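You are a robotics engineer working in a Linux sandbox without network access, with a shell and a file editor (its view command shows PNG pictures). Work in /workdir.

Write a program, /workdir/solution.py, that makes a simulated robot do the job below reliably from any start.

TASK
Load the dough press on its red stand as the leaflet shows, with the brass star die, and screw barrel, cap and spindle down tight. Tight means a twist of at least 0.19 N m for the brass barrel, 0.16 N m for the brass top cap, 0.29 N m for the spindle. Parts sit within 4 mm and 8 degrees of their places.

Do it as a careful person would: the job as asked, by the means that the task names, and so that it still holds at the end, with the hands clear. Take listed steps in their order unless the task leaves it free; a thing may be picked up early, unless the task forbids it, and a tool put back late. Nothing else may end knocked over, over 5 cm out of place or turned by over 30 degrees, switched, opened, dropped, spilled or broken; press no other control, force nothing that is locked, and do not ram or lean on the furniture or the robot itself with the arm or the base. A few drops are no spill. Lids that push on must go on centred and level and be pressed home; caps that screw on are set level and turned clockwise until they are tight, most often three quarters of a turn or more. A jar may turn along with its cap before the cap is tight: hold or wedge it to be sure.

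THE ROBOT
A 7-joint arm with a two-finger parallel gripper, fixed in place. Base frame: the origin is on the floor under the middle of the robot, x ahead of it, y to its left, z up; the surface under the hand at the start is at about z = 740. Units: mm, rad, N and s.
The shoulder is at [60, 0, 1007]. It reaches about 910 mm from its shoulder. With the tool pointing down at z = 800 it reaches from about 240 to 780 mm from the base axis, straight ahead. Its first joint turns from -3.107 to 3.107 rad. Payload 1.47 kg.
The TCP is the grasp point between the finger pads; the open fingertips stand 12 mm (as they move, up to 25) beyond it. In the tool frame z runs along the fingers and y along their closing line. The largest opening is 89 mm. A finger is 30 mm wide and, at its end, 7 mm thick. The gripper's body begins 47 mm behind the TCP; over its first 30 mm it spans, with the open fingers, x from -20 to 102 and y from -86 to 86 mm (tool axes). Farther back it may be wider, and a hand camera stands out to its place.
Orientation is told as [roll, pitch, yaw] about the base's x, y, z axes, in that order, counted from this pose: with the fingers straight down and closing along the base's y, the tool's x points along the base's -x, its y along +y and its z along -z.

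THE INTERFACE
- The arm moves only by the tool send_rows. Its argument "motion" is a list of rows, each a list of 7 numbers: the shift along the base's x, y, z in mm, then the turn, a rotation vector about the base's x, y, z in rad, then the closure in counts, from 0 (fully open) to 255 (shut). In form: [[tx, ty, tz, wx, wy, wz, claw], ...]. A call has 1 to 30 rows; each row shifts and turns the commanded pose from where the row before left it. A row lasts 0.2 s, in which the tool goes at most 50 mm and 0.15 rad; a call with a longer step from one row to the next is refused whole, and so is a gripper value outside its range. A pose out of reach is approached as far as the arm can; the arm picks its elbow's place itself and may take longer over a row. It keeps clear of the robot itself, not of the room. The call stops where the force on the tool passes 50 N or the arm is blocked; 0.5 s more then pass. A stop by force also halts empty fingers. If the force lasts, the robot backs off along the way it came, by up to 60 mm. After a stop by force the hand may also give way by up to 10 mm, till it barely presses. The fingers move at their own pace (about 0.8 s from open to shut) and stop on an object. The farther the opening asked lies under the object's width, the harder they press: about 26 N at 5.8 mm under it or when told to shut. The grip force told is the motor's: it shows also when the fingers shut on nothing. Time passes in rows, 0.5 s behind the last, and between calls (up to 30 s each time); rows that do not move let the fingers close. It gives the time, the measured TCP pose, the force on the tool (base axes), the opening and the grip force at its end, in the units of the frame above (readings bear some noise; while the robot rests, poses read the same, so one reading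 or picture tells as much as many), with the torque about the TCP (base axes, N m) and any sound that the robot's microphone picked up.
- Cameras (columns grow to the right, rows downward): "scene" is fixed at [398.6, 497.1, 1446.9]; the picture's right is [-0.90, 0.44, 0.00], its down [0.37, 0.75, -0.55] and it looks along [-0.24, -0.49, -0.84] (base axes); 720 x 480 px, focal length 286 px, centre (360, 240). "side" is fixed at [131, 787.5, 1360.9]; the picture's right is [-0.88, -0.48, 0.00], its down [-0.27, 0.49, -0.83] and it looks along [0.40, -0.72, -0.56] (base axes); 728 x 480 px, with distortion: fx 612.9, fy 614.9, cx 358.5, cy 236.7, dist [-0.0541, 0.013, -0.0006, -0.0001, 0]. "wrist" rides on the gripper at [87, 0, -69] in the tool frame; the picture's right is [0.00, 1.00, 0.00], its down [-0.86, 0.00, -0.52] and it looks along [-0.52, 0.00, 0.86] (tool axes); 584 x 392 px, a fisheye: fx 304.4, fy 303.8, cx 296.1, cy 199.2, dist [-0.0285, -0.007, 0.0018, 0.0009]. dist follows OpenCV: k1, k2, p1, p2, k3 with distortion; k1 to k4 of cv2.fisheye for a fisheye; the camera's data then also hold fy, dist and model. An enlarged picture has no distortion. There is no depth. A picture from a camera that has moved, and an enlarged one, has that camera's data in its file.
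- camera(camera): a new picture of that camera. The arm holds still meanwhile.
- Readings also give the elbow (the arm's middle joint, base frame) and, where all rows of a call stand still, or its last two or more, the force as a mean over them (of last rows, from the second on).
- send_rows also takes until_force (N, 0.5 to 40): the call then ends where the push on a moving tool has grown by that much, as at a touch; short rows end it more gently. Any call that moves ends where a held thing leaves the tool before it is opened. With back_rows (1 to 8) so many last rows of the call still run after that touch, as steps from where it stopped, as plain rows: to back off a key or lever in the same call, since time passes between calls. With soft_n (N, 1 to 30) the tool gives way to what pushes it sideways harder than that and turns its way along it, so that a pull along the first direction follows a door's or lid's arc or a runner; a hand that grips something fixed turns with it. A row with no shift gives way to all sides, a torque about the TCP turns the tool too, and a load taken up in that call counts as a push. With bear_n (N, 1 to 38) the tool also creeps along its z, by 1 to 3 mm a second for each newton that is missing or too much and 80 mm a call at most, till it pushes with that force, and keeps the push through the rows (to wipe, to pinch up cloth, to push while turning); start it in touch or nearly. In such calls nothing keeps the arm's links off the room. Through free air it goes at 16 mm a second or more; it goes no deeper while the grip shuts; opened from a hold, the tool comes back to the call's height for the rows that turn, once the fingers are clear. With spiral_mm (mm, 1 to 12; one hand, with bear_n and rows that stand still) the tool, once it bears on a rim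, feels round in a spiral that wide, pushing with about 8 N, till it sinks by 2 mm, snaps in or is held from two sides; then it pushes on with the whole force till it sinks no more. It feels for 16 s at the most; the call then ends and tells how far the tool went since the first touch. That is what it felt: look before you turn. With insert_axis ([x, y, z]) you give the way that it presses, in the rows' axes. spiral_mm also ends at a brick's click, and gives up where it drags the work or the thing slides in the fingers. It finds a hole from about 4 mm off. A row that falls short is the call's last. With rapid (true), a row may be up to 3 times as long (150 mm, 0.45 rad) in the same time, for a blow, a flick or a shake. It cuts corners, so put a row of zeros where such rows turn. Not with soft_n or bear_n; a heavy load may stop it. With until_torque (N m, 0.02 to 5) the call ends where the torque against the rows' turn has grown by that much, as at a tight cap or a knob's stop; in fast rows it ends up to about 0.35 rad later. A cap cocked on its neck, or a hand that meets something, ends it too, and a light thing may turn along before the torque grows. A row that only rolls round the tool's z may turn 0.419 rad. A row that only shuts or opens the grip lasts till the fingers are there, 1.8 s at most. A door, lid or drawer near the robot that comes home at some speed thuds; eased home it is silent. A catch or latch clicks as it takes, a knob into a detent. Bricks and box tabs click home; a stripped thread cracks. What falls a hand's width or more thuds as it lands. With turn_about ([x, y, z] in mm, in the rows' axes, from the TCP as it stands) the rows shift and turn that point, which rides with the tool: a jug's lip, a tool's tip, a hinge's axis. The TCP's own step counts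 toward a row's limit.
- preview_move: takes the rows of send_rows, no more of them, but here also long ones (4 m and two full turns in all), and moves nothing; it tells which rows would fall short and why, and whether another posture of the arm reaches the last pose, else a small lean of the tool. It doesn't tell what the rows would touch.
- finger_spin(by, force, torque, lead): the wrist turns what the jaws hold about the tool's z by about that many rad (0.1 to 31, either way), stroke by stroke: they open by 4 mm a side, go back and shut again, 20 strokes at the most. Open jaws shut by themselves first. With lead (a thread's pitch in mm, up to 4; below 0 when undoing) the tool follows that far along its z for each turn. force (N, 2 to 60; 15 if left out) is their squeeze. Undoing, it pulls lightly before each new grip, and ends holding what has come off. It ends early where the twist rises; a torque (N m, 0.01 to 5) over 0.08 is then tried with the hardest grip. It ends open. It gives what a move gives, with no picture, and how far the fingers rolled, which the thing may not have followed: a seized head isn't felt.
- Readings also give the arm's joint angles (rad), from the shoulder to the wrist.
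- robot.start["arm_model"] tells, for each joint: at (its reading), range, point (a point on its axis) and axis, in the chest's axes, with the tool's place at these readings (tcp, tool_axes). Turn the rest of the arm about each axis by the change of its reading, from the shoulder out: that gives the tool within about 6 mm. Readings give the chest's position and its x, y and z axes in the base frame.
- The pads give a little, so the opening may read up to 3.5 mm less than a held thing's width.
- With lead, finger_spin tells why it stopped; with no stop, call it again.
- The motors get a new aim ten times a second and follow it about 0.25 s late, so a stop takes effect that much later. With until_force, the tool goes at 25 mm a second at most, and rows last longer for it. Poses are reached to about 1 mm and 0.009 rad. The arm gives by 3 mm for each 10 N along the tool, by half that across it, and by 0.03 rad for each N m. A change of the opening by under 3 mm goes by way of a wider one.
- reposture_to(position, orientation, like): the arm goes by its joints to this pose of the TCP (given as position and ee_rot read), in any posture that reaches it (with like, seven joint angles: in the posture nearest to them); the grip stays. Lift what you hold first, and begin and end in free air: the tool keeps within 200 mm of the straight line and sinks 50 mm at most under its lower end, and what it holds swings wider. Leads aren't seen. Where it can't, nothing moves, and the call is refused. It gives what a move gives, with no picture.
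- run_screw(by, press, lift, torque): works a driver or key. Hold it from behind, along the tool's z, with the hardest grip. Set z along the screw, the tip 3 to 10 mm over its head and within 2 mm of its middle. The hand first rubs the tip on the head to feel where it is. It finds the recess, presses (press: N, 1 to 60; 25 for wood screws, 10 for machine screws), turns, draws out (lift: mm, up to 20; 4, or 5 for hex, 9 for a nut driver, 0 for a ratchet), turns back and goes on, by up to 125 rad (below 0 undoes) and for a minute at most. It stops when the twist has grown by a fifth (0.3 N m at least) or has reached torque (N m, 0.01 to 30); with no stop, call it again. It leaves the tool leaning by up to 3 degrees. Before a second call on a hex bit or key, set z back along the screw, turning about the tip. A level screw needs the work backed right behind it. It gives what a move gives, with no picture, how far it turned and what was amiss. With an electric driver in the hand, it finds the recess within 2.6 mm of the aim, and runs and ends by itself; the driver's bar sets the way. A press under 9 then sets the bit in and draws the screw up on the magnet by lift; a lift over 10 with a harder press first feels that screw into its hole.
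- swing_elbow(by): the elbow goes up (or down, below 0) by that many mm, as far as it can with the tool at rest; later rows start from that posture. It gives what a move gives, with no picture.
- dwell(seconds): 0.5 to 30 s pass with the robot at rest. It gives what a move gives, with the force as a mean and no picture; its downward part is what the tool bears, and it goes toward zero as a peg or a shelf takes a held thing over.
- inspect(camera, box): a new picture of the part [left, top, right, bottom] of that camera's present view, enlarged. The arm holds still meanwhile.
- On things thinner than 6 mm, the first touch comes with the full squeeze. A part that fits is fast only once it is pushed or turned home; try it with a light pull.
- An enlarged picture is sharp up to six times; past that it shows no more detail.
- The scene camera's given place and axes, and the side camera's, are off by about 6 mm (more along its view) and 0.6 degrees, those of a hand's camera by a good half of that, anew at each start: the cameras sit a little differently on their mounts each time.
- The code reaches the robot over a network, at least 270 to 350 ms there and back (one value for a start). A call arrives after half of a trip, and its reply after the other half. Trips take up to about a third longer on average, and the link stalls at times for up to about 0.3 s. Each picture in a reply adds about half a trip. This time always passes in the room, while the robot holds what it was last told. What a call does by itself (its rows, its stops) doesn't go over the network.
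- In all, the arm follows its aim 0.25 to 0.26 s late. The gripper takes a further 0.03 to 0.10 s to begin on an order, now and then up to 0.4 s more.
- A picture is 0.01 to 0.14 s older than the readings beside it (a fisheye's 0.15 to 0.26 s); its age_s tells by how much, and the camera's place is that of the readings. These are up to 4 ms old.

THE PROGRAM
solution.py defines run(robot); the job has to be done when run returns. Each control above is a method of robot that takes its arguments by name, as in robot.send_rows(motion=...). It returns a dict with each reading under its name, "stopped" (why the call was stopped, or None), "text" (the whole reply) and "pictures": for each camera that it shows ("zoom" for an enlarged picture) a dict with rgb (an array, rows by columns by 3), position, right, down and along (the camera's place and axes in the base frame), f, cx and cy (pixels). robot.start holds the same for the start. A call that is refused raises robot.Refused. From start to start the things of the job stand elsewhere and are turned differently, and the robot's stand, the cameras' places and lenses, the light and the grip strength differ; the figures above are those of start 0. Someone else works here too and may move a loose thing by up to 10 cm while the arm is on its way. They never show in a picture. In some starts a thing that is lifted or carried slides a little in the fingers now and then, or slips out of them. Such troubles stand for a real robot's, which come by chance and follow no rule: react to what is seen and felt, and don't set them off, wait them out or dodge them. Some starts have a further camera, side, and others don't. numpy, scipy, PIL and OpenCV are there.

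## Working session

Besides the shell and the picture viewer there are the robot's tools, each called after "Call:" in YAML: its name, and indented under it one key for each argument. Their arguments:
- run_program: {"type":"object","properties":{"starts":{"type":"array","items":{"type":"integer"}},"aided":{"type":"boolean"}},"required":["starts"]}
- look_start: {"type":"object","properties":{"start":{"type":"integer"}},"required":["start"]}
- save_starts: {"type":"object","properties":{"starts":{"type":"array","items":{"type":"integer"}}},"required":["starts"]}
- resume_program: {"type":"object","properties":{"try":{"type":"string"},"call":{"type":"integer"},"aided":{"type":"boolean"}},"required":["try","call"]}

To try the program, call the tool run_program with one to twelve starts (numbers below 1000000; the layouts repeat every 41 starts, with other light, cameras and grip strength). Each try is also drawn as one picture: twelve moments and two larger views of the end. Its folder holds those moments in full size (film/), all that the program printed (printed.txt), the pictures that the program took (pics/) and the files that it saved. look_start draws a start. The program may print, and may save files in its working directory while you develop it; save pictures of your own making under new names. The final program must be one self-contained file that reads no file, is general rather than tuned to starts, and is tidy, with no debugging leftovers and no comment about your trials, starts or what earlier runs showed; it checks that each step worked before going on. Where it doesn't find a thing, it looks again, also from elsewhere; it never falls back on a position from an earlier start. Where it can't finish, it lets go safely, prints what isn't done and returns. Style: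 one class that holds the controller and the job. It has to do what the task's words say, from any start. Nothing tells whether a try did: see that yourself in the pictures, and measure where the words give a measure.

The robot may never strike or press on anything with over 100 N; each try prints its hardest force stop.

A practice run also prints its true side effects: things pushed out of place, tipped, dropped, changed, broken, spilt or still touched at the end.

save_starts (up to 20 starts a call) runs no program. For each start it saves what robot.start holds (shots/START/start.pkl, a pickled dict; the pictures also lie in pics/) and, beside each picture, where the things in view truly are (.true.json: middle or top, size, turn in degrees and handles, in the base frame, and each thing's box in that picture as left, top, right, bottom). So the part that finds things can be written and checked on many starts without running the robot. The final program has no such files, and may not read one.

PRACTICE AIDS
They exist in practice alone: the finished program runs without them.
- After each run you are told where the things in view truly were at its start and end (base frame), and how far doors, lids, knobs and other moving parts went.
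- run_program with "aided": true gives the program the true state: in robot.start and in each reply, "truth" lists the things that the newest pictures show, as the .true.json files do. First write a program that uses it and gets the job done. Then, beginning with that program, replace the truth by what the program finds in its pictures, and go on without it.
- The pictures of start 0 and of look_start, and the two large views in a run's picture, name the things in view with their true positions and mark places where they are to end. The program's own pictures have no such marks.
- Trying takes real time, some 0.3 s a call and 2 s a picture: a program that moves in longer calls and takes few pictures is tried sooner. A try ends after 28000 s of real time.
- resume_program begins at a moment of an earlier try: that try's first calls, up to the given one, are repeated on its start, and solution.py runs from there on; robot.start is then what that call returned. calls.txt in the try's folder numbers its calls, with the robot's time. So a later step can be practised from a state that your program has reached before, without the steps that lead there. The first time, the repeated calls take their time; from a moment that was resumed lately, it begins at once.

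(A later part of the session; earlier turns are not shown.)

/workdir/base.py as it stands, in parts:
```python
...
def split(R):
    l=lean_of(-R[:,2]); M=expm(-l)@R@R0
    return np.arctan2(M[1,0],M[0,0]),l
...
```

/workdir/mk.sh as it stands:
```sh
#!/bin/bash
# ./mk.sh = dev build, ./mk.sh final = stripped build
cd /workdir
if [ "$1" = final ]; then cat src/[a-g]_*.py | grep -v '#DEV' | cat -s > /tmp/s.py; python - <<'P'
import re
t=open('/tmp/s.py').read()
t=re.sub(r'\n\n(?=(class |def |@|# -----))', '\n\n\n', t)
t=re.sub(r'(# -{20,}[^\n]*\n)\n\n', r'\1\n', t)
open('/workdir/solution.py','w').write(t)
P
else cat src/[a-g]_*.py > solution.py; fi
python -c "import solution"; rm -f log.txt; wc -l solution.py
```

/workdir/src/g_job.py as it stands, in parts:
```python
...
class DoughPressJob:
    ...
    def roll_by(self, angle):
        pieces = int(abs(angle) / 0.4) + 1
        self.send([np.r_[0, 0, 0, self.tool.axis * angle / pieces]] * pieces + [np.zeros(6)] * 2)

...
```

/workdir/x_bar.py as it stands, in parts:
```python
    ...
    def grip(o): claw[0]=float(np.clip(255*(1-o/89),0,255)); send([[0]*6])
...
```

```bash
cd /workdir; ls -d runs/03[3-8]*; for d in runs/03[3-6]*; do echo == $d; grep -A12 -E '^(FINE|WIND)' $d/log.txt 2>/dev/null | cut -c1-230 | grep -vE '^(examine|grasp|pregrasp|gripped|held|on press|set on|TRUTH)' | head -40; done | head -150
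```

```text
runs/033_start27
runs/034_start7
runs/035_start10
runs/035_start27
runs/035_start7
runs/036_start10
runs/036_start27
runs/036_start29
runs/036_start7
runs/037_start27
runs/038_start27
== runs/033_start27
== runs/034_start7
== runs/035_start10
FINE brass barrel {'die': ([520.0, 220.0, 816.0], 138.0), 'barrel': (852.0, 29.0)}
  -1.18 0.04 0.03 0.03 0.02 -0.01 0.04 -0.04 0.04 49.4 {'die': ([520.0, 220.0, 816.0], 138.0), 'barrel': (852.0, 6.0)}
  -0.79 -0.05 -0.06 -0.05 -0.02 -0.05 -0.05 0.01 0.06 49.4 {'die': ([520.0, 220.0, 816.0], 138.0), 'barrel': (852.0, -17.0)}
  -0.39 -0.02 -0.04 0.02 -0.02 0.01 0.01 -0.01 -0.02 49.4 {'die': ([520.0, 220.0, 816.0], 138.0), 'barrel': (852.0, -40.0)}
  -0.00 0.01 0.00 -0.02 0.00 -0.01 -0.03 0.04 0.03 49.4 {'die': ([520.0, 220.0, 816.0], 138.0), 'barrel': (851.0, -63.0)}
  0.39 -0.03 -0.05 -0.04 -0.03 0.00 0.02 -0.04 -0.03 49.4 {'die': ([520.0, 220.0, 816.0], 138.0), 'barrel': (851.0, -86.0)}
  0.78 -0.05 0.00 0.05 0.08 -0.04 0.21 0.23 0.23 49.4 {'die': ([520.0, 220.0, 816.0], 138.0), 'barrel': (851.0, -108.0)}
  1.18 0.32 0.34 -0.03 0.05 0.27 0.15 0.12 0.05 48.7 {'die': ([520.0, 220.0, 816.0], 138.0), 'barrel': (851.0, -120.0)}
  1.27 -0.03 0.05 0.27 0.15 0.12 0.05 0.52 0.53 49.1 {'die': ([520.0, 220.0, 816.0], 138.0), 'barrel': (851.0, -120.0)}
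LOADED brass barrel 447.3 cpu 60 wall 337
--
FINE brass top cap {'die': ([520.0, 220.0, 816.0], 138.0), 'barrel': (851.0, -120.0), 'cap': (900.0, 18.0)}
  -1.19 0.02 0.02 0.03 0.02 0.00 0.01 0.02 0.02 57.1 {'die': ([520.0, 220.0, 816.0], 138.0), 'barrel': (851.0, -120.0), 'cap': (900.0, -5.0)}
  -0.79 0.01 0.01 0.02 0.03 0.03 0.04 0.02 0.03 57.1 {'die': ([520.0, 220.0, 816.0], 138.0), 'barrel': (851.0, -120.0), 'cap': (899.0, -28.0)}
  -0.40 0.01 0.05 -0.01 0.02 0.00 -0.01 0.03 -0.01 57.1 {'die': ([520.0, 220.0, 816.0], 138.0), 'barrel': (851.0, -120.0), 'cap': (899.0, -51.0)}
  -0.00 0.04 0.05 -0.02 0.02 -0.04 0.01 0.05 0.00 57.1 {'die': ([520.0, 220.0, 816.0], 138.0), 'barrel': (851.0, -120.0), 'cap': (899.0, -74.0)}
  0.40 0.06 0.02 0.04 0.01 0.03 0.04 0.04 0.05 57.1 {'die': ([520.0, 220.0, 816.0], 138.0), 'barrel': (851.0, -120.0), 'cap': (899.0, -97.0)}
  0.79 0.01 0.05 0.09 0.11 0.13 0.19 0.25 0.25 57.1 {'die': ([520.0, 220.0, 816.0], 138.0), 'barrel': (851.0, -120.0), 'cap': (899.0, -119.0)}
  1.02 0.19 0.25 0.25 0.29 0.26 0.28 0.68 0.72 57.4 {'die': ([520.0, 220.0, 816.0], 138.0), 'barrel': (851.0, -120.0), 'cap': (898.0, -128.0)}
LOADED brass top cap 700.6 cpu 71 wall 514
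--
WIND {'die': ([520.0, 220.0, 816.0], 138.0), 'barrel': (851.0, -120.0), 'cap': (898.0, -128.0), 'spindle': (952.0, 162.0)}
stroke 0 -0.796 2.089 False {'die': ([520.0, 220.0, 816.0], 138.0), 'barrel': (851.0, -120.0), 'cap': (898.0, -128.0), 'spindle': (950.0, -3.0)}
stroke 1 -1.033 2.07 False {'die': ([520.0, 220.0, 816.0], 138.0), 'barrel': (851.0, -120.0), 'cap': (898.0, -128.0), 'spindle': (949.0, 177.0)}
stroke 2 -1.051 2.089 False {'die': ([520.0, 220.0, 816.0], 138.0), 'barrel': (851.0, -120.0), 'cap': (898.0, -128.0), 'spindle': (947.0, -3.0)}
stroke 3 -1.038 2.08 False {'die': ([520.0, 220.0, 816.0], 138.0), 'barrel': (851.0, -120.0), 'cap': (898.0, -128.0), 'spindle': (946.0, 177.0)}
stroke 4 -1.04 2.082 False {'die': ([520.0, 220.0, 816.0], 138.0), 'barrel': (851.0, -120.0), 'cap': (898.0, -128.0), 'spindle': (944.0, -2.0)}
stroke 5 -1.045 2.089 False {'die': ([520.0, 220.0, 816.0], 138.0), 'barrel': (851.0, -120.0), 'cap': (898.0, -128.0), 'spindle': (943.0, 177.0)}
stroke 6 -1.035 -1.035 True {'die': ([520.0, 220.0, 816.0], 138.0), 'barrel': (851.0, -120.0), 'cap': (898.0, -128.0), 'spindle': (943.0, 177.0)}
FINE spindle {'die': ([520.0, 220.0, 816.0], 138.0), 'barrel': (851.0, -120.0), 'cap': (898.0, -128.0), 'spindle': (943.0, 177.0)}
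  -0.64 0.05 0.03 0.01 0.04 0.05 0.03 0.05 0.05 64.2 {'die': ([520.0, 220.0, 816.0], 138.0), 'barrel': (851.0, -120.0), 'cap': (898.0, -128.0), 'spindle': (943.0, 154.0)}
  -0.25 0.04 0.05 0.05 0.03 0.05 0.05 0.06 0.05 64.2 {'die': ([520.0, 220.0, 816.0], 138.0), 'barrel': (851.0, -120.0), 'cap': (898.0, -128.0), 'spindle': (942.0, 132.0)}
  0.14 0.04 0.02 0.05 0.08 0.07 0.07 0.02 0.02 64.2 {'die': ([520.0, 220.0, 816.0], 138.0), 'barrel': (851.0, -120.0), 'cap': (898.0, -128.0), 'spindle': (942.0, 109.0)}
  0.53 0.07 0.06 -0.02 0.01 0.02 0.03 0.02 0.10 64.2 {'die': ([520.0, 220.0, 816.0], 138.0), 'barrel': (851.0, -120.0), 'cap': (898.0, -128.0), 'spindle': (942.0, 86.0)}
  0.92 0.12 0.16 0.21 0.23 0.30 0.34 0.39 0.39 64.2 {'die': ([520.0, 220.0, 816.0], 138.0), 'barrel': (851.0, -120.0), 'cap': (898.0, -128.0), 'spindle': (942.0, 64.0)}
  1.05 0.23 0.30 0.34 0.39 0.39 0.33 0.73 0.88 64.4 {'die': ([520.0, 220.0, 816.0], 138.0), 'barrel': (851.0, -120.0), 'cap': (898.0, -128.0), 'spindle': (942.0, 60.0)}
LOADED spindle 988.9 cpu 80 wall 716
== runs/035_start27
FINE brass barrel {'barrel': (852.0, 69.0)}
  -1.18 -0.01 -0.06 0.02 0.01 0.01 -0.03 -0.05 0.04 48.9 {'barrel': (852.0, 47.0)}
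  -0.79 -0.01 0.04 0.03 -0.01 0.00 0.04 -0.03 0.01 48.9 {'barrel': (852.0, 24.0)}
  -0.40 0.02 -0.04 0.02 -0.01 0.04 0.01 0.04 -0.02 48.9 {'barrel': (852.0, 1.0)}
  -0.01 -0.01 -0.04 0.05 0.03 0.04 -0.02 0.02 -0.05 48.9 {'barrel': (851.0, -22.0)}
  0.37 -0.02 -0.02 0.01 -0.02 0.03 0.00 -0.03 -0.02 48.9 {'barrel': (851.0, -45.0)}
  0.74 -0.01 0.04 0.16 0.12 0.14 0.27 0.27 0.29 48.9 {'barrel': (851.0, -68.0)}
  1.13 0.32 0.33 0.41 0.34 0.30 0.25 0.15 0.22 49.0 {'barrel': (851.0, -75.0)}
  1.52 0.08 0.30 0.45 0.35 0.26 0.23 0.23 0.14 49.3 {'barrel': (851.0, -75.0)}
  1.66 0.35 0.26 0.23 0.23 0.14 0.07 0.38 0.46 49.3 {'barrel': (851.0, -75.0)}
LOADED brass barrel 401.0 cpu 50 wall 286
--
FINE brass top cap {'barrel': (851.0, -75.0), 'cap': (900.0, -175.0)}
  -1.19 0.01 0.03 0.02 0.03 0.00 0.04 0.04 0.01 57.5 {'barrel': (851.0, -75.0), 'cap': (900.0, 162.0)}
  -0.80 0.01 0.05 0.02 0.04 0.01 -0.03 0.02 0.05 57.5 {'barrel': (851.0, -75.0), 'cap': (899.0, 139.0)}
  -0.41 -0.02 0.03 -0.03 0.04 0.00 0.03 0.01 0.00 57.5 {'barrel': (851.0, -75.0), 'cap': (899.0, 116.0)}
  -0.01 0.05 -0.01 0.04 0.01 0.04 0.02 0.03 0.02 57.5 {'barrel': (851.0, -75.0), 'cap': (899.0, 93.0)}
  0.38 0.00 0.03 0.00 0.03 0.02 0.03 0.03 0.05 57.5 {'barrel': (851.0, -75.0), 'cap': (899.0, 70.0)}
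  0.77 0.00 0.01 0.10 0.10 0.20 0.18 0.24 0.29 57.5 {'barrel': (851.0, -75.0), 'cap': (899.0, 48.0)}
  1.17 0.25 0.28 0.32 0.38 0.34 0.25 0.20 0.13 57.1 {'barrel': (851.0, -75.0), 'cap': (898.0, 39.0)}
  1.30 0.38 0.34 0.25 0.20 0.13 0.19 0.51 0.44 57.8 {'barrel': (851.0, -75.0), 'cap': (898.0, 39.0)}
LOADED brass top cap 654.8 cpu 59 wall 469
--
WIND {'barrel': (851.0, -75.0), 'cap': (898.0, 39.0), 'spindle': (952.0, 132.0)}
stroke 0 -0.599 2.084 False {'barrel': (851.0, -75.0), 'cap': (898.0, 39.0), 'spindle': (950.0, -23.0)}
stroke 1 -1.042 2.101 False {'barrel': (851.0, -75.0), 'cap': (899.0, 39.0), 'spindle': (949.0, 157.0)}
stroke 2 -1.025 2.08 False {'barrel': (851.0, -75.0), 'cap': (898.0, 39.0), 'spindle': (947.0, -22.0)}
stroke 3 -1.037 2.07 False {'barrel': (851.0, -75.0), 'cap': (898.0, 39.0), 'spindle': (946.0, 158.0)}
stroke 4 -1.052 2.093 False {'barrel': (851.0, -75.0), 'cap': (898.0, 39.0), 'spindle': (944.0, -22.0)}
stroke 5 -1.028 2.072 False {'barrel': (851.0, -75.0), 'cap': (898.0, 39.0), 'spindle': (943.0, 158.0)}
stroke 6 -1.056 -1.056 True {'barrel': (851.0, -75.0), 'cap': (898.0, 39.0), 'spindle': (943.0, 158.0)}
FINE spindle {'barrel': (851.0, -75.0), 'cap': (898.0, 39.0), 'spindle': (943.0, 158.0)}
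  -0.65 0.04 0.07 0.02 0.07 0.05 0.05 0.07 0.06 63.8 {'barrel': (851.0, -75.0), 'cap': (898.0, 39.0), 'spindle': (943.0, 136.0)}
  -0.25 0.05 0.05 0.01 0.04 0.05 0.04 0.03 0.03 63.8 {'barrel': (851.0, -75.0), 'cap': (898.0, 39.0), 'spindle': (943.0, 113.0)}
  0.15 0.07 0.05 0.03 0.07 0.01 0.06 0.06 0.05 63.8 {'barrel': (851.0, -75.0), 'cap': (898.0, 39.0), 'spindle': (942.0, 90.0)}
  0.56 0.02 0.04 0.04 0.03 0.02 0.01 0.06 0.07 63.8 {'barrel': (851.0, -75.0), 'cap': (898.0, 39.0), 'spindle': (942.0, 67.0)}
  0.94 0.02 0.02 0.05 0.07 0.14 0.19 0.19 0.23 63.8 {'barrel': (851.0, -75.0), 'cap': (898.0, 39.0), 'spindle': (942.0, 44.0)}
  1.28 0.23 0.25 0.27 0.36 0.33 0.39 0.60 0.69 64.5 {'barrel': (851.0, -75.0), 'cap': (898.0, 39.0), 'spindle': (942.0, 29.0)}
LOADED spindle 933.2 cpu 67 wall 660
== runs/035_start7
FINE brass barrel {'die': ([521.0, 320.0, 816.0], -87.0), 'barrel': (852.0, -130.0)}
  -1.03 0.03 0.04 0.08 -0.02 0.05 0.03 0.02 0.00 48.8 {'die': ([521.0, 320.0, 816.0], -87.0), 'barrel': (852.0, -154.0)}
  -0.65 0.05 -0.04 -0.08 -0.02 0.02 -0.02 -0.01 -0.01 48.8 {'die': ([521.0, 320.0, 816.0], -87.0), 'barrel': (852.0, -178.0)}
  -0.26 0.05 0.04 0.02 0.04 0.01 0.03 -0.05 0.06 48.8 {'die': ([521.0, 320.0, 816.0], -87.0), 'barrel': (852.0, 159.0)}
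  0.12 0.04 0.03 0.04 0.04 -0.01 -0.02 0.06 -0.06 48.8 {'die': ([521.0, 320.0, 816.0], -87.0), 'barrel': (851.0, 136.0)}
  0.50 0.02 0.01 0.04 -0.03 0.03 0.04 -0.02 0.01 48.8 {'die': ([521.0, 320.0, 816.0], -87.0), 'barrel': (851.0, 113.0)}
  0.88 0.00 -0.02 -0.03 -0.04 0.06 -0.04 -0.03 -0.04 48.8 {'die': ([521.0, 320.0, 816.0], -87.0), 'barrel': (851.0, 90.0)}
  1.27 0.04 -0.04 -0.03 0.03 0.03 -0.06 0.00 -0.04 48.8 {'die': ([521.0, 320.0, 816.0], -87.0), 'barrel': (851.0, 66.0)}
  1.64 0.04 0.12 0.36 0.39 0.44 0.24 0.25 0.19 49.6 {'die': ([521.0, 320.0, 816.0], -87.0), 'barrel': (851.0, 56.0)}
  1.81 0.44 0.24 0.25 0.19 0.10 0.17 -0.05 0.52 49.0 {'die': ([521.0, 320.0, 816.0], -87.0), 'barrel': (851.0, 56.0)}
LOADED brass barrel 438.6 cpu 62 wall 355
--
FINE brass top cap {'die': ([521.0, 320.0, 816.0], -87.0), 'barrel': (851.0, 56.0), 'cap': (899.0, -120.0)}
  -1.06 0.02 0.03 0.01 0.01 0.02 0.02 0.03 0.02 58.0 {'die': ([521.0, 320.0, 816.0], -87.0), 'barrel': (851.0, 56.0), 'cap': (899.0, -142.0)}
  -0.67 0.00 0.06 0.01 0.02 0.02 0.04 0.02 0.01 58.0 {'die': ([521.0, 320.0, 816.0], -87.0), 'barrel': (851.0, 56.0), 'cap': (899.0, -166.0)}
  -0.29 0.04 0.04 0.06 0.02 0.02 0.04 0.03 0.04 58.0 {'die': ([521.0, 320.0, 816.0], -87.0), 'barrel': (851.0, 56.0), 'cap': (899.0, 172.0)}
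  0.11 0.02 0.05 0.02 0.04 0.04 0.04 0.02 0.04 58.0 {'die': ([521.0, 320.0, 816.0], -87.0), 'barrel': (851.0, 56.0), 'cap': (899.0, 149.0)}
  0.49 0.04 0.03 0.03 0.02 0.01 0.03 0.00 0.02 58.0 {'die': ([521.0, 320.0, 816.0], -87.0), 'barrel': (851.0, 56.0), 'cap': (899.0, 126.0)}
  0.86 0.06 0.00 0.11 0.08 0.17 0.17 0.21 0.23 58.0 {'die': ([521.0, 320.0, 816.0], -87.0), 'barrel': (851.0, 56.0), 'cap': (898.0, 104.0)}
  1.24 0.27 0.30 0.26 0.29 0.29 0.34 0.35 0.61 57.7 {'die': ([521.0, 320.0, 816.0], -88.0), 'barrel': (851.0, 55.0), 'cap': (898.0, 94.0)}
  1.53 0.35 0.61 0.40 0.31 0.31 0.03 0.33 0.59 57.4 {'die': ([521.0, 320.0, 816.0], -88.0), 'barrel': (851.0, 54.0), 'cap': (898.0, 94.0)}
LOADED brass top cap 685.8 cpu 70 wall 551
--
WIND {'die': ([521.0, 320.0, 816.0], -88.0), 'barrel': (851.0, 54.0), 'cap': (898.0, 94.0), 'spindle': (951.0, 162.0)}
stroke 0 -0.586 2.039 False {'die': ([521.0, 320.0, 816.0], -88.0), 'barrel': (851.0, 54.0), 'cap': (898.0, 94.0), 'spindle': (950.0, 8.0)}
stroke 1 -1.03 2.028 False {'die': ([521.0, 320.0, 816.0], -88.0), 'barrel': (851.0, 54.0), 'cap': (898.0, 94.0), 'spindle': (949.0, -171.0)}
stroke 2 -1.045 2.032 False {'die': ([521.0, 320.0, 816.0], -88.0), 'barrel': (851.0, 54.0), 'cap': (898.0, 94.0), 'spindle': (947.0, 8.0)}
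stroke 3 -1.03 2.018 False {'die': ([521.0, 320.0, 816.0], -88.0), 'barrel': (851.0, 54.0), 'cap': (898.0, 94.0), 'spindle': (946.0, -171.0)}
stroke 4 -1.049 2.026 False {'die': ([521.0, 320.0, 816.0], -88.0), 'barrel': (851.0, 54.0), 'cap': (898.0, 94.0), 'spindle': (944.0, 9.0)}
stroke 5 -1.042 2.035 False {'die': ([521.0, 320.0, 816.0], -88.0), 'barrel': (851.0, 54.0), 'cap': (898.0, 94.0), 'spindle': (943.0, -171.0)}
stroke 6 -1.04 -1.04 True {'die': ([521.0, 320.0, 816.0], -88.0), 'barrel': (851.0, 54.0), 'cap': (898.0, 94.0), 'spindle': (943.0, -171.0)}
FINE spindle {'die': ([521.0, 320.0, 816.0], -88.0), 'barrel': (851.0, 54.0), 'cap': (898.0, 94.0), 'spindle': (943.0, -171.0)}
  -0.65 -0.01 0.04 0.05 0.03 0.04 0.04 0.02 0.03 64.0 {'die': ([521.0, 320.0, 816.0], -88.0), 'barrel': (851.0, 54.0), 'cap': (898.0, 94.0), 'spindle': (942.0, 166.0)}
  -0.26 0.01 0.06 0.03 0.04 0.06 0.06 0.05 0.05 64.0 {'die': ([521.0, 320.0, 816.0], -88.0), 'barrel': (851.0, 54.0), 'cap': (898.0, 94.0), 'spindle': (942.0, 143.0)}
  0.13 0.01 0.07 0.09 0.05 0.02 0.07 -0.01 0.04 64.0 {'die': ([521.0, 320.0, 816.0], -88.0), 'barrel': (851.0, 54.0), 'cap': (898.0, 94.0), 'spindle': (942.0, 120.0)}
  0.53 0.00 0.00 0.02 0.00 0.05 0.02 0.04 0.03 64.0 {'die': ([521.0, 320.0, 816.0], -88.0), 'barrel': (851.0, 54.0), 'cap': (898.0, 94.0), 'spindle': (942.0, 97.0)}
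  0.91 0.04 0.06 0.03 0.08 0.11 0.14 0.18 0.23 64.0 {'die': ([521.0, 320.0, 816.0], -88.0), 'barrel': (851.0, 54.0), 'cap': (898.0, 94.0), 'spindle': (942.0, 75.0)}
  1.24 0.23 0.25 0.31 0.32 0.35 0.38 0.65 0.68 64.0 {'die': ([521.0, 320.0, 816.0], -88.0), 'barrel': (851.0, 54.0), 'cap': (898.0, 93.0), 'spindle': (942.0, 59.0)}
LOADED spindle 959.5 cpu 78 wall 769
== runs/036_start10
FINE brass barrel {'die': ([520.0, 220.0, 816.0], 137.0), 'roll': ([520.0, 219.0, 846.0], -41.0), 'barrel': (852.0, 30.0)}
  -1.19 -0.06 -0.07 0.01 -0.01 0.00 0.04 0.02 0.07 49.5 {'die': ([520.0, 220.0, 816.0], 137.0), 'roll': ([520.0, 219.0, 846.0], -41.0), 'barrel': (852.0, 7.0)}
  -0.80 -0.04 -0.01 0.05 0.01 0.02 -0.03 0.02 -0.06 49.5 {'die': ([520.0, 220.0, 816.0], 137.0), 'roll': ([520.0, 219.0, 846.0], -41.0), 'barrel': (852.0, -16.0)}
  -0.41 -0.03 0.01 -0.08 0.04 0.03 -0.05 -0.02 -0.07 49.5 {'die': ([520.0, 220.0, 816.0], 137.0), 'roll': ([520.0, 219.0, 846.0], -41.0), 'barrel': (852.0, -38.0)}
  -0.02 -0.05 -0.05 0.04 0.05 -0.03 -0.02 -0.05 -0.01 49.5 {'die': ([520.0, 220.0, 816.0], 137.0), 'roll': ([520.0, 219.0, 846.0], -41.0), 'barrel': (851.0, -61.0)}
  0.38 -0.03 0.01 0.04 0.06 0.06 0.06 -0.02 0.06 49.5 {'die': ([520.0, 220.0, 816.0], 137.0), 'roll': ([520.0, 219.0, 846.0], -41.0), 'barrel': (851.0, -84.0)}
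  0.78 0.04 -0.01 0.00 0.06 0.01 0.02 0.03 0.06 49.5 {'die': ([520.0, 220.0, 816.0], 137.0), 'roll': ([520.0, 219.0, 846.0], -41.0), 'barrel': (851.0, -107.0)}
  1.18 -0.01 0.03 -0.07 0.05 -0.01 0.02 -0.03 0.00 49.5 {'die': ([520.0, 220.0, 816.0], 137.0), 'roll': ([520.0, 219.0, 846.0], -41.0), 'barrel': (851.0, -129.0)}
  1.57 0.04 -0.05 0.05 -0.03 0.01 0.16 0.02 0.08 49.2 {'die': ([520.0, 220.0, 816.0], 137.0), 'roll': ([520.0, 219.0, 846.0], -41.0), 'barrel': (851.0, -146.0)}
  1.76 0.01 0.16 0.02 0.08 -0.05 0.37 0.44 0.46 49.0 {'die': ([520.0, 220.0, 816.0], 137.0), 'roll': ([520.0, 219.0, 846.0], -42.0), 'barrel': (851.0, -149.0)}
  back [-0.06, -0.32, -0.23, -0.09, -0.01, 0.03, -0.07, -0.01] {'die': ([520.0, 220.0, 816.0], 137.0), 'roll': ([520.0, 219.0, 846.0], -42.0), 'barrel': (851.0, -131.0)}
== runs/036_start27
FINE brass barrel {'die': ([570.0, 71.0, 816.0], -28.0), 'barrel': (852.0, 70.0)}
  -1.19 0.04 0.05 0.02 0.05 0.03 -0.03 0.02 0.02 49.1 {'die': ([570.0, 71.0, 816.0], -28.0), 'barrel': (852.0, 46.0)}
  -0.80 0.00 0.03 -0.07 -0.06 -0.03 0.02 -0.04 -0.05 48.6 {'die': ([570.0, 71.0, 816.0], -28.0), 'barrel': (852.0, 23.0)}
  -0.42 -0.07 -0.02 0.05 0.02 -0.02 0.04 0.02 0.04 48.6 {'die': ([570.0, 71.0, 816.0], -28.0), 'barrel': (852.0, 0.0)}
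  -0.04 -0.04 -0.03 -0.04 -0.03 -0.04 -0.03 0.04 0.03 48.6 {'die': ([570.0, 71.0, 816.0], -28.0), 'barrel': (851.0, -23.0)}
  0.35 -0.02 -0.01 0.00 -0.01 0.01 0.00 0.01 -0.01 48.6 {'die': ([570.0, 71.0, 816.0], -28.0), 'barrel': (851.0, -46.0)}
  0.74 -0.03 -0.06 -0.04 -0.03 0.03 -0.03 0.00 0.04 48.6 {'die': ([570.0, 71.0, 816.0], -28.0), 'barrel': (851.0, -69.0)}
  1.12 -0.02 0.07 0.06 0.07 0.03 -0.02 -0.02 -0.05 48.6 {'die': ([570.0, 71.0, 816.0], -28.0), 'barrel': (851.0, -92.0)}
  1.50 0.04 0.00 0.10 0.30 0.37 0.24 0.21 0.22 49.7 {'die': ([570.0, 71.0, 816.0], -28.0), 'barrel': (851.0, -105.0)}
  1.91 0.13 0.13 0.08 -0.03 0.46 0.42 0.14 0.23 49.6 {'die': ([570.0, 71.0, 816.0], -28.0), 'barrel': (851.0, -105.0)}
  2.30 0.22 0.14 0.08 -0.12 0.24 0.34 0.32 0.21 49.5 {'die': ([570.0, 71.0, 816.0], -28.0), 'barrel': (851.0, -106.0)}
  2.60 0.32 0.21 0.13 0.22 0.03 0.16 0.34 0.51 49.3 {'die': ([570.0, 71.0, 816.0], -28.0), 'barrel': (851.0, -106.0)}
  back [-0.06, -0.32, -0.21, -0.33, -0.15, -0.29, -0.14, -0.01] {'die': ([570.0, 71.0, 816.0], -28.0), 'barrel': (851.0, -105.0)}
== runs/036_start29
FINE brass barrel {'barrel': (852.0, 44.0)}
  -0.99 0.03 0.03 0.02 0.00 0.06 0.04 0.03 0.04 49.1 {'barrel': (852.0, 21.0)}
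  -0.61 0.06 0.02 0.04 0.03 0.02 0.02 0.04 0.02 49.1 {'barrel': (852.0, -2.0)}
```

```bash
cd /workdir; cat runs/037_start27/printed.txt | cut -c1-250; cat runs/038_start27/printed.txt | cut -c1-250; head -3 runs/037_start27/calls.txt;  ./lg.sh 032 27; ./lg.sh 032 7; tail -32 runs/032_start27/calls.txt | cut -c1-150; tail -32 runs/032_start7/calls.txt | cut -c1-150
```

```text
plain 0.80 back -0.09 fwd [0.19, 0.13, 0.24, 0.26, 0.24] F [-2.62, -1.38, 0.48] {'barrel': (851.0, -76.0), 'spindle': (942.0, -36.0)}
down 0.80 back -0.08 fwd [0.14, 0.14, 0.23, 0.23, 0.26] F [-0.56, -2.04, 4.7] {'barrel': (851.0, -76.0), 'spindle': (942.0, -36.0)}
down2 0.80 back -0.07 fwd [0.13, 0.12, 0.25, 0.22, 0.23] F [-0.54, -2.96, 6.37] {'barrel': (851.0, -76.0), 'spindle': (942.0, -35.0)}
up 0.80 back -0.08 fwd [0.08, 0.01, 0.24, 0.24, 0.24] F [-2.32, -2.38, -7.44] {'barrel': (851.0, -76.0), 'spindle': (942.0, -35.0)}
x 0.81 back -0.07 fwd [0.09, 0.12, 0.21, 0.28, 0.25] F [-3.3, -3.43, -0.06] {'barrel': (851.0, -76.0), 'spindle': (942.0, -36.0)}
-x 0.81 back -0.09 fwd [0.12, 0.11, 0.21, 0.22, 0.26] F [2.9, -1.63, 0.44] {'barrel': (851.0, -76.0), 'spindle': (942.0, -36.0)}
y 0.81 back -0.07 fwd [0.1, 0.14, 0.24, 0.23, 0.26] F [-4.24, -4.53, 0.0] {'barrel': (851.0, -76.0), 'spindle': (942.0, -36.0)}
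-y 0.80 back -0.06 fwd [0.12, 0.11, 0.16, 0.26, 0.23] F [1.83, 2.68, -0.14] {'barrel': (851.0, -76.0), 'spindle': (942.0, -35.0)}
plain 0.76 back -0.08 fwd [0.05, 0.05, 0.05, 0.04, -0.03] F [1.26, 0.6, 0.73] {'barrel': (851.0, -69.0)}
down 0.75 back 0.03 fwd [0.01, 0.0, 0.03, 0.0, 0.08] F [-3.11, 1.0, 6.1] {'barrel': (851.0, -69.0)}
down2 0.75 back 0.02 fwd [-0.07, -0.03, 0.06, 0.04, 0.02] F [-3.94, 0.74, 8.79] {'barrel': (851.0, -69.0)}
up 0.76 back 0.05 fwd [-0.08, -0.02, -0.08, 0.04, -0.01] F [3.89, 1.98, -0.66] {'barrel': (851.0, -70.0)}
x 0.75 back 0.04 fwd [-0.03, 0.0, 0.02, -0.04, 0.0] F [-3.79, 1.28, 1.57] {'barrel': (851.0, -70.0)}
-x 0.75 back 0.05 fwd [-0.03, -0.02, -0.04, -0.02, -0.08] F [6.77, 0.21, -0.05] {'barrel': (851.0, -69.0)}
y 0.76 back 0.01 fwd [-0.02, -0.04, 0.01, 0.05, -0.05] F [1.11, -3.11, 0.87] {'barrel': (851.0, -70.0)}
-y 0.75 back -0.05 fwd [-0.02, 0.01, 0.07, 0.01, -0.07] F [1.61, 2.98, 0.33] {'barrel': (851.0, -69.0)}
1 1.4 s send_rows
2 3.4 s reposture_to
3 7.8 s send_rows
=== /workdir/runs/032_start27
examine die [-0.9 0.0 0.1 t28/29] sup 0.97 col 0.98
  wind 1.42 26 25 24 21 15 09 05 10 31 40 43 S0.41

  wind 1.43 27 28 32 41 39 32 41 51 S0.51

on press spindle [-0.35 0.09 10.6 ] tilt 0.6 sup 0.79 col 0.72 [-0.9 0.1 0.4 t1/0]
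  wind 1.56 13 19 10 12 11 11 12 14 16 19 14 16 18 19 16 15 17 21 22 19 22 22 20 23 25 25 24 25 67 S0.64

LOADED spindle 940.0 cpu 92 wall 945
=== /workdir/runs/032_start7
examine die [-0.9 -0.2 0.4 t23/24] sup 0.99 col 0.97
held tied 0.77 0.4 slid 0.83 0.4 -2.1 level 0.71 -> [-1.74 0.24 4.2 ] 0.4 [-0.1 -0.6 1.8 t0/1]
held tied 0.83 0.2 level 0.77 -> [-0.2 -0.29 0.28] 0.2 [-0.7 -0.1 1.8 t0/0]
  wind 1.45 08 25 52 S0.25 45 S0.28 46 S0.28 35 33 31 29 26 15 24 .01 .01 .07 30 43 S0.31 44 S0.39

set on short 3.5 [-2.62 -1.02 96.03] True [0.2, -0.4, -0.5] 57.9
spiral short 0.6 [ 0.67 -1.08 93.13] None
  wind 1.42 24 25 38 51 S0.43

held tied 0.90 0.1 level 0.89 -> [-0.09 0.09 4.37] 0.0 [-0.1 0.3 0.3 t0/1]
  wind 0.91 11 12 12 14 13 19 16 19 17 18 22 20 25 26 28 24 23 28 28 27 31 31 30 39 36 38 40 43 S0.35 40 46 S0.39

LOADED spindle 972.7 cpu 102 wall 1050
312 890.6 s send_rows
313 892.2 s send_rows
314 893.9 s send_rows
315 895.5 s send_rows
316 897.2 s send_rows
317 898.9 s send_rows
318 900.5 s send_rows
319 902.1 s send_rows
320 903.8 s send_rows
321 905.4 s send_rows
322 907.0 s send_rows
323 908.6 s send_rows
324 910.3 s send_rows
325 912.0 s send_rows
326 913.6 s send_rows
327 915.2 s send_rows
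328 916.9 s send_rows
329 918.5 s send_rows
330 920.1 s send_rows
331 921.8 s send_rows
332 922.9 s send_rows
333 923.9 s send_rows
334 924.9 s send_rows
335 926.0 s send_rows
336 927.1 s send_rows
337 928.3 s send_rows
338 930.0 s send_rows
339 933.5 s send_rows
340 933.9 s inspect
341 940.0 s send_rows
342 940.3 s inspect
343 942.4 s send_rows
345 929.3 s send_rows
346 930.9 s send_rows
347 932.5 s send_rows
348 934.0 s send_rows
349 935.6 s send_rows
350 937.2 s send_rows
351 938.8 s send_rows
352 940.4 s send_rows
353 942.0 s send_rows
354 943.5 s send_rows
355 945.1 s send_rows
356 946.7 s send_rows
357 948.3 s send_rows
358 949.3 s send_rows
359 950.2 s send_rows
360 951.2 s send_rows
361 952.2 s send_rows
362 953.2 s send_rows
363 954.8 s send_rows
364 956.4 s send_rows
365 957.3 s send_rows
366 958.3 s send_rows
367 959.3 s send_rows
368 960.3 s send_rows
369 961.3 s send_rows
370 962.4 s send_rows
371 964.0 s send_rows
372 966.4 s send_rows
373 966.7 s inspect
374 972.7 s send_rows
375 972.9 s inspect
376 975.2 s send_rows
```

```bash
cd /workdir; cat > x_back.py <<'E'
import numpy as np
def run(robot):
    S={'s':robot.start}
    def send(rows,**o):
        S['s']=robot.send_rows(motion=[[*map(float,r),255.] for r in rows],**o); return S['s']
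    def truth():
        t=robot.inspect(camera='wrist',box=[150,100,450,380]).get('truth',[])
        return {x['name'].split()[-1]:(x['centre'][2],x.get('yaw')) for x in t if x['centre'][2]>810 and 'leaf' not in x['name']}
    def roll(): return S['s']['joint angles'][6]
    def tw(a,n=1): return send([[0,0,-a/n*3/6.283,0,0,-a/n]]*n+[[0]*6]*3)
    print(S['s']['opening'], S['s']['wrist_torque'], roll(), truth())
    print({k:v for k,v in S['s'].items() if k not in('pictures','truth','arm_model')})
    def go(a,n,most=.7):
        T=[]
        for k in range(n):
            T.append(tw(a)['wrist_torque'][2])
            if abs(T[-1])>most: break
        print(a,f'{roll():.2f}',T,S['s']['opening'],truth())
    go(-.02,12); go(.02,14); go(.03,20); go(-.02,12); go(-.1,15); go(.1,17)
E
cp x_back.py solution.py; ls runs/032_start27 | head -30
```

```text
calls.txt
film
film.png
held_001.pkl
held_002.pkl
held_003.pkl
held_004.pkl
held_005.pkl
held_006.pkl
log.txt
pics
printed.txt
solution.py
table_000.pkl
```

Call:
resume_program:
  try: "032_start27"
  call: 336
  aided: true

```text
start 27: the program ran to its end; ended at 1039 s after 79 calls; force stops 0; side effects: dp spindle is still touched; picture: runs/039_start27/film.png
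truly, at the start (base frame, mm): brass star die middle [645.0, 314.0, 753.0], turned 13.0 degrees; dough roll middle [454.0, -269.0, 764.0], turned -89.0 degrees; white piston middle [435.0, 31.0, 753.0], turned 34.0 degrees; brass barrel middle [745.0, 218.0, 787.0], turned -55.0 degrees; brass top cap middle [650.0, -302.0, 752.0], turned -16.0 degrees; spindle middle [716.0, -104.0, 796.0], turned -90.0 degrees; steel ribbon die middle [539.0, 288.0, 755.0], turned -97.0 degrees; orange laddu middle [540.0, 390.0, 763.0], turned -176.0 degrees; die board middle [584.0, 240.0, 745.0], turned -97.0 degrees; cup of fried rings middle [613.0, 390.0, 760.0], turned -35.0 degrees; orange laddu middle [540.0, 463.0, 763.0], turned 137.0 degrees
truly, at the end (base frame, mm): brass barrel middle [570.0, 70.0, 851.0], turned -76.0 degrees; brass top cap middle [570.0, 70.0, 899.0], turned 41.0 degrees; spindle middle [570.0, 70.0, 942.0], turned -39.0 degrees; die board middle [584.0, 240.0, 745.0], turned -97.0 degrees; spindle board middle [671.0, -104.0, 765.0], turned -90.0 degrees; steel ribbon die middle [540.0, 288.0, 755.0], turned -97.0 degrees; press leaflet middle [921.0, -23.0, 873.0], turned -93.0 degrees; orange laddu middle [540.0, 390.0, 763.0], turned -176.0 degrees; cup of fried rings middle [613.0, 390.0, 760.0], turned -35.0 degrees; cup of fried coils middle [686.0, 390.0, 760.0], turned 106.0 degrees; steel saucer middle [565.0, -275.0, 746.0], turned 90.0 degrees
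18.2 [0.03, -0.04, 0.35] 0.853 {'barrel': (851.0, -76.0), 'cap': (899.0, 41.0), 'spindle': (942.0, -38.0)}
{'stopped': None, 'text': "t: 914.9\nposition: [570.7, 69.5, 988.1]\nee_rot: [0.005, 0.009, 2.398]\nwrist_force: [-0.7, -1.7, -0.4]\nmean force: [-0.62, -2.99, 0.16]\nwrist_torque: [0.03, -0.04, 0.35]\nopening: 18.2\ngrip_force: 19.7\njoint angles: [0.433, 0.145, -0.312, 1.813, 0.037, 1.19, 0.853]\nelbow: [151.1, 24.9, 1292.9]\njoints allow a turn about the tool's z of: [2.269, -3.84]\nchest position: [-0.1, -0.1, 1006.9]\nchest axes: [[1.0, 0.0, 0.0], [0.0, 1.0, 0.0001], [0.0, -0.0001, 1.0]]", 't': 914.9, 'position': [570.7, 69.5, 988.1], 'ee_rot': [0.005, 0.009, 2.398], 'wrist_force': [-0.7, -1.7, -0.4], 'mean force': [-0.62, -2.99, 0.16], 'wrist_torque': [0.03, -0.04, 0.35], 'opening': 18.2, 'grip_force': 19.7, 'joint angles': [0.433, 0.145, -0.312, 1.813, 0.037, 1.19, 0.853], 'elbow': [151.1, 24.9, 1292.9], "joints allow a turn about the tool's z of": [2.269, -3.84], 'chest position': [-0.1, -0.1, 1006.9], 'chest axes': [[1.0, 0.0, 0.0], [0.0, 1.0, 0.0001], [0.0, -0.0001, 1.0]]}
-0.02 0.63 [0.0, -0.05, -0.08, -0.04, -0.03, -0.08, -0.05, -0.06, -0.07, -0.04, -0.07, -0.09] 17.5 {'barrel': (851.0, -76.0), 'cap': (899.0, 41.0), 'spindle': (942.0, -32.0)}
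0.02 0.88 [0.08, 0.14, 0.15, 0.14, 0.17, 0.24, 0.23, 0.24, 0.23, 0.25, 0.25, 0.24, 0.54, 0.72] 18.5 {'barrel': (851.0, -76.0), 'cap': (899.0, 41.0), 'spindle': (942.0, -38.0)}
0.03 0.94 [0.7, 0.81] 20.5 {'barrel': (851.0, -76.0), 'cap': (899.0, 41.0), 'spindle': (942.0, -38.0)}
-0.02 0.73 [0.51, 0.53, 0.5, 0.38, 0.18, 0.02, -0.1, -0.04, -0.05, -0.09, -0.11, -0.09] 18.0 {'barrel': (851.0, -76.0), 'cap': (899.0, 41.0), 'spindle': (942.0, -36.0)}
-0.1 -0.77 [-0.11, -0.07, -0.03, -0.07, -0.07, -0.07, -0.02, -0.02, -0.08, -0.01, -0.05, -0.02, 0.0, 0.01, 0.0] 18.0 {'barrel': (851.0, -76.0), 'cap': (898.0, 41.0), 'spindle': (942.0, 48.0)}
0.1 0.90 [0.02, 0.04, 0.04, 0.06, 0.11, 0.11, 0.09, 0.05, 0.13, 0.09, 0.17, 0.17, 0.19, 0.23, 0.25, 0.27, 0.73] 18.7 {'barrel': (851.0, -76.0), 'cap': (899.0, 41.0), 'spindle': (942.0, -39.0)}
```

```bash
cd /workdir; cat src/[a-g]_*.py > /tmp/cur.py; diff /tmp/cur.py runs/032_start27/solution.py; echo ---; diff /tmp/cur.py runs/035_start27/solution.py | head -20; ls -la --time-style=full-iso src; ls -ld --time-style=full-iso runs/03*
```

```text
---
1713a1714,1757
> 
> 
> class X(DoughPressJob):
>     def yaws(self):
>         t=self.robot.inspect(camera='wrist',box=[150,100,450,380]).get('truth',[])
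>         return {x['name'].split()[-1]:(x['centre'] if 'die' in x['name'] else x['centre'][2],x.get('yaw')) for x in t if x['centre'][2]>810 and 'leaflet' not in x['name']}
>     def fine(self, name, most=0.6):
>         log('FINE', name, self.yaws())
>         out=[]; hi=0
>         while self.roll<2.7:
>             self.send([np.r_[0,0,-0.05*3/6.283,0,0,-0.05]]+[np.zeros(6)]*3)
>             T=self.state['wrist_torque'][2]; out.append(f'{T:.2f}')
>             hi+= T>most
>             if len(out)%8==0 or hi>=2:
>                 log(' ', f'{self.roll:.2f}', ' '.join(out[-8:]), self.state['opening'], self.yaws())
>             if hi>=2: break
>         return hi>=2
>     def spin(self, step, width):
>         self.state = self.robot.finger_spin(by=16.3, force=20, lead=PITCH)
total 104
drwxr-xr-x  2 agent agent  4096 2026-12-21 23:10:16.421859255 +0000 .
drwxr-xr-x 10 agent agent  4096 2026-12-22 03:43:31.822276781 +0000 ..
-rw-r--r--  1 agent agent  3104 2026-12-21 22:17:55.913765702 +0000 a_geom.py
-rw-r--r--  1 agent agent  7247 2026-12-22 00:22:51.791050375 +0000 b_shapes.py
-rw-r--r--  1 agent agent 11153 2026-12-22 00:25:52.798361751 +0000 c_view.py
-rw-r--r--  1 agent agent 12025 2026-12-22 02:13:20.348837749 +0000 d_find.py
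-rw-r--r--  1 agent agent  5411 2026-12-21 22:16:55.190437716 +0000 e_hand.py
-rw-r--r--  1 agent agent  8322 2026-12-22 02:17:27.863464546 +0000 f_plan.py
-rw-r--r--  1 agent agent 37863 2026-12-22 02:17:27.868537061 +0000 g_job.py
drwxr-xr-x 4 agent agent 4096 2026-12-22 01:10:28.838366051 +0000 runs/030_start11
drwxr-xr-x 4 agent agent 4096 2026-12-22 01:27:48.694355942 +0000 runs/030_start12
drwxr-xr-x 4 agent agent 4096 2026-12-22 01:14:55.174363461 +0000 runs/030_start15
drwxr-xr-x 4 agent agent 4096 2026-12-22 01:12:21.778364953 +0000 runs/030_start16
drwxr-xr-x 4 agent agent 4096 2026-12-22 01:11:22.794365526 +0000 runs/030_start5
drwxr-xr-x 4 agent agent 4096 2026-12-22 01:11:24.574365509 +0000 runs/030_start8
drwxr-xr-x 4 agent agent 4096 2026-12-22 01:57:18.290338739 +0000 runs/031_start17
drwxr-xr-x 4 agent agent 4096 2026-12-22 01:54:46.938340211 +0000 runs/031_start18
drwxr-xr-x 4 agent agent 4096 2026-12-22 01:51:56.794341865 +0000 runs/031_start21
drwxr-xr-x 4 agent agent 4096 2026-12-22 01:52:46.150341385 +0000 runs/031_start22
drwxr-xr-x 4 agent agent 4096 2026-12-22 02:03:04.202335377 +0000 runs/031_start23
drwxr-xr-x 4 agent agent 4096 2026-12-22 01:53:31.438340945 +0000 runs/031_start25
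drwxr-xr-x 4 agent agent 4096 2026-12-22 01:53:32.210340937 +0000 runs/031_start27
drwxr-xr-x 4 agent agent 4096 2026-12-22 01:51:59.854341835 +0000 runs/031_start28
drwxr-xr-x 4 agent agent 4096 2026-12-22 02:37:27.638315318 +0000 runs/032_start10
drwxr-xr-x 4 agent agent 4096 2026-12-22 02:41:52.266312745 +0000 runs/032_start2
drwxr-xr-x 4 agent agent 4096 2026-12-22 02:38:31.850314694 +0000 runs/032_start24
drwxr-xr-x 4 agent agent 4096 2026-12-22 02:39:24.078314186 +0000 runs/032_start26
drwxr-xr-x 4 agent agent 4096 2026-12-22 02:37:16.634315425 +0000 runs/032_start27
drwxr-xr-x 4 agent agent 4096 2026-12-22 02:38:32.214314690 +0000 runs/032_start29
drwxr-xr-x 4 agent agent 4096 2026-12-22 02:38:31.298314699 +0000 runs/032_start30
drwxr-xr-x 4 agent agent 4096 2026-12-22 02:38:32.974314683 +0000 runs/032_start7
drwxr-xr-x 4 agent agent 4096 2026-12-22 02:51:33.246307097 +0000 runs/033_start27
drwxr-xr-x 4 agent agent 4096 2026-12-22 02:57:53.194303404 +0000 runs/034_start7
drwxr-xr-x 4 agent agent 4096 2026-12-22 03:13:37.674294222 +0000 runs/035_start10
drwxr-xr-x 4 agent agent 4096 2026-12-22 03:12:39.454294788 +0000 runs/035_start27
drwxr-xr-x 4 agent agent 4096 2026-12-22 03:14:24.050293772 +0000 runs/035_start7
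drwxr-xr-x 4 agent agent 4096 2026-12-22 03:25:43.206287169 +0000 runs/036_start10
drwxr-xr-x 4 agent agent 4096 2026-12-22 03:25:31.838287280 +0000 runs/036_start27
drwxr-xr-x 4 agent agent 4096 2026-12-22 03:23:49.618288274 +0000 runs/036_start29
drwxr-xr-x 4 agent agent 4096 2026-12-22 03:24:04.714288127 +0000 runs/036_start7
drwxr-xr-x 4 agent agent 4096 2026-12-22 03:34:44.214281910 +0000 runs/037_start27
drwxr-xr-x 4 agent agent 4096 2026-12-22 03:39:42.194279014 +0000 runs/038_start27
drwxr-xr-x 4 agent agent 4096 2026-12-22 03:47:03.790274721 +0000 runs/039_start27
```

```bash
cd /workdir; grep -h -B3 -A1 back runs/036_start7/log.txt runs/036_start29/log.txt | cut -c1-200; cat runs/034_start7/printed.txt | cut -c1-200 | head -30; cat > x_end.py <<'E'


class X(DoughPressJob):
    def yaws(self):
        t=self.robot.inspect(camera='wrist',box=[150,100,450,380]).get('truth',[])
        return {x['name'].split()[-1]:(x['centre'] if 'die' in x['name'] else x['centre'][2],x.get('yaw')) for x in t if x['centre'][2]>810 and 'leaflet' not in x['name']}
    def go(self,a,n,most=.7):
        T=[]
        for k in range(n):
            self.send([np.r_[0,0,-a*3/6.283,0,0,-a]]+[np.zeros(6)]*3); T.append(self.state['wrist_torque'][2])
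            if abs(T[-1])>most or self.roll>2.9: break
        log('GO',a,f'{self.roll:.2f}',' '.join(f'{t:.2f}' for t in T),self.state['opening'],self.yaws())
    def tighten(self, step, pose):
        log('START', step.shape.name, self.yaws())
        return super().tighten(step,pose)
    def draw_tight(self, step):
        r=super().draw_tight(step)
        if r:
            log('TIGHT',step.shape.name,self.yaws())
            w=self.state['opening']
            if step.shape is SPINDLE:
                self.go(-.02,10); self.go(.02,10); self.grip(w+10); self.roll_by(-np.pi); self.grip(0)
                self.go(.04,30,.85); self.go(-.02,14);
            elif step.shape is BARREL:
                self.grip(w+10); self.roll_by(1.0-self.roll); self.grip(0)
                self.go(-.01,10,.25); self.grip(w+10); self.roll_by(1.4-self.roll); self.grip(0); r=super().draw_tight(step)
        return r
def run(robot):
    np.set_printoptions(suppress=True, precision=2, linewidth=200)
    X(robot).run()
E
./mk.sh; cat x_end.py >> solution.py
```

```text
  0.88 0.02 0.10 0.13 0.17 0.13 0.22 0.30 0.31 49.7 {'barrel': (851.0, 92.0)}
  1.27 0.31 0.36 0.24 0.21 0.08 0.02 0.35 0.53 48.9 {'barrel': (851.0, 84.0)}
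  1.31 0.36 0.24 0.21 0.08 0.02 0.35 0.53 0.58 49.1 {'barrel': (851.0, 84.0)}
  back [-0.08, -0.34, -0.32, -0.23, -0.28, -0.28, -0.26, -0.19] {'barrel': (851.0, 101.0)}
TRUTH {'brass star die': ([588.0, 280.0, 752.0], None, -92.0), 'dough roll': ([650.0, -12.0, 764.0], None, -40.0), 'white piston': ([381.0, 151.0, 753.0], None, -134.0), 'brass barrel': ([520.0, 320.0
--
  0.52 0.05 -0.04 -0.02 0.03 -0.02 0.01 0.01 -0.01 49.1 {'barrel': (851.0, -71.0)}
  0.90 0.01 0.10 0.09 0.15 0.20 0.20 0.30 0.32 49.1 {'barrel': (851.0, -94.0)}
  1.13 0.20 0.30 0.32 0.33 0.31 0.37 0.46 0.47 49.5 {'barrel': (851.0, -103.0)}
  back [-0.29, -0.19, -0.13, -0.34, -0.26, -0.27, -0.26, -0.27] {'barrel': (851.0, -90.0)}
TRUTH {'brass star die': ([447.0, 348.0, 746.0], None, 109.0), 'dough roll': ([477.0, -98.0, 764.0], None, -171.0), 'white piston': ([724.0, 340.0, 753.0], None, 55.0), 'brass barrel': ([570.0, 320.0,
{'die': (816.0, -87.0), 'barrel': (860.0, 86.0)}
t: 313.9
position: [519.9, 320.2, 886.9]
ee_rot: [-0.003, 0.009, 1.84]
wrist_force: [1.1, 0.2, -0.2]
mean force: [-0.09, -0.17, -0.09]
wrist_torque: [-0.01, -0.02, -0.03]
opening: 73.7
grip_force: 0.0
joint angles: [0.579, 0.377, 0.037, 1.784, -0.028, 0.981, 1.932]
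elbow: [189.7, 87.4, 1261.0]
chest position: [-0.2, 0.1, 1007.0]
chest axes: [[1.0, 0.0, 0.0], [0.0, 1.0, 0.0], [0.0, 0.0, 1.0]]
fingers rolled: 15.499
strokes: 6
{'die': (816.0, -87.0), 'barrel': (853.0, -83.0)}
{'die': (816.0, -87.0), 'barrel': (853.0, -83.0)}
-2.19 T 0.02 F [0.2, 1.1, -0.4] o 49.3  
-2.10 T -0.01 F [-2.9, -0.3, -0.2] o 49.3  
-2.01 T -0.07 F [-1.4, -0.3, 0.4] o 49.0  
-1.92 T -0.05 F [-3.6, -0.2, 0.7] o 49.0  
-1.83 T -0.06 F [1.3, 3.0, -0.1] o 49.0  
-1.73 T 0.01 F [-0.2, 3.4, 0.2] o 49.0  
-1.64 T -0.06 F [-0.5, 0.5, 0.8] o 49.0  
-1.55 T -0.07 F [0.4, -1.1, 0.3] o 48.4  
-1.45 T -0.01 F [-0.2, 0.5, 0.1] o 48.4  
-1.36 T -0.04 F [-0.7, -1.0, 2.7] o 48.4  
-1.26 T -0.01 F [2.0, 1.0, 0.6] o 48.4  
-1.17 T 0.02 F [-2.2, -3.4, 1.2] o 48.4  
-1.07 T 0.06 F [-0.5, -2.6, 0.7] o 48.4  
1713 solution.py
```

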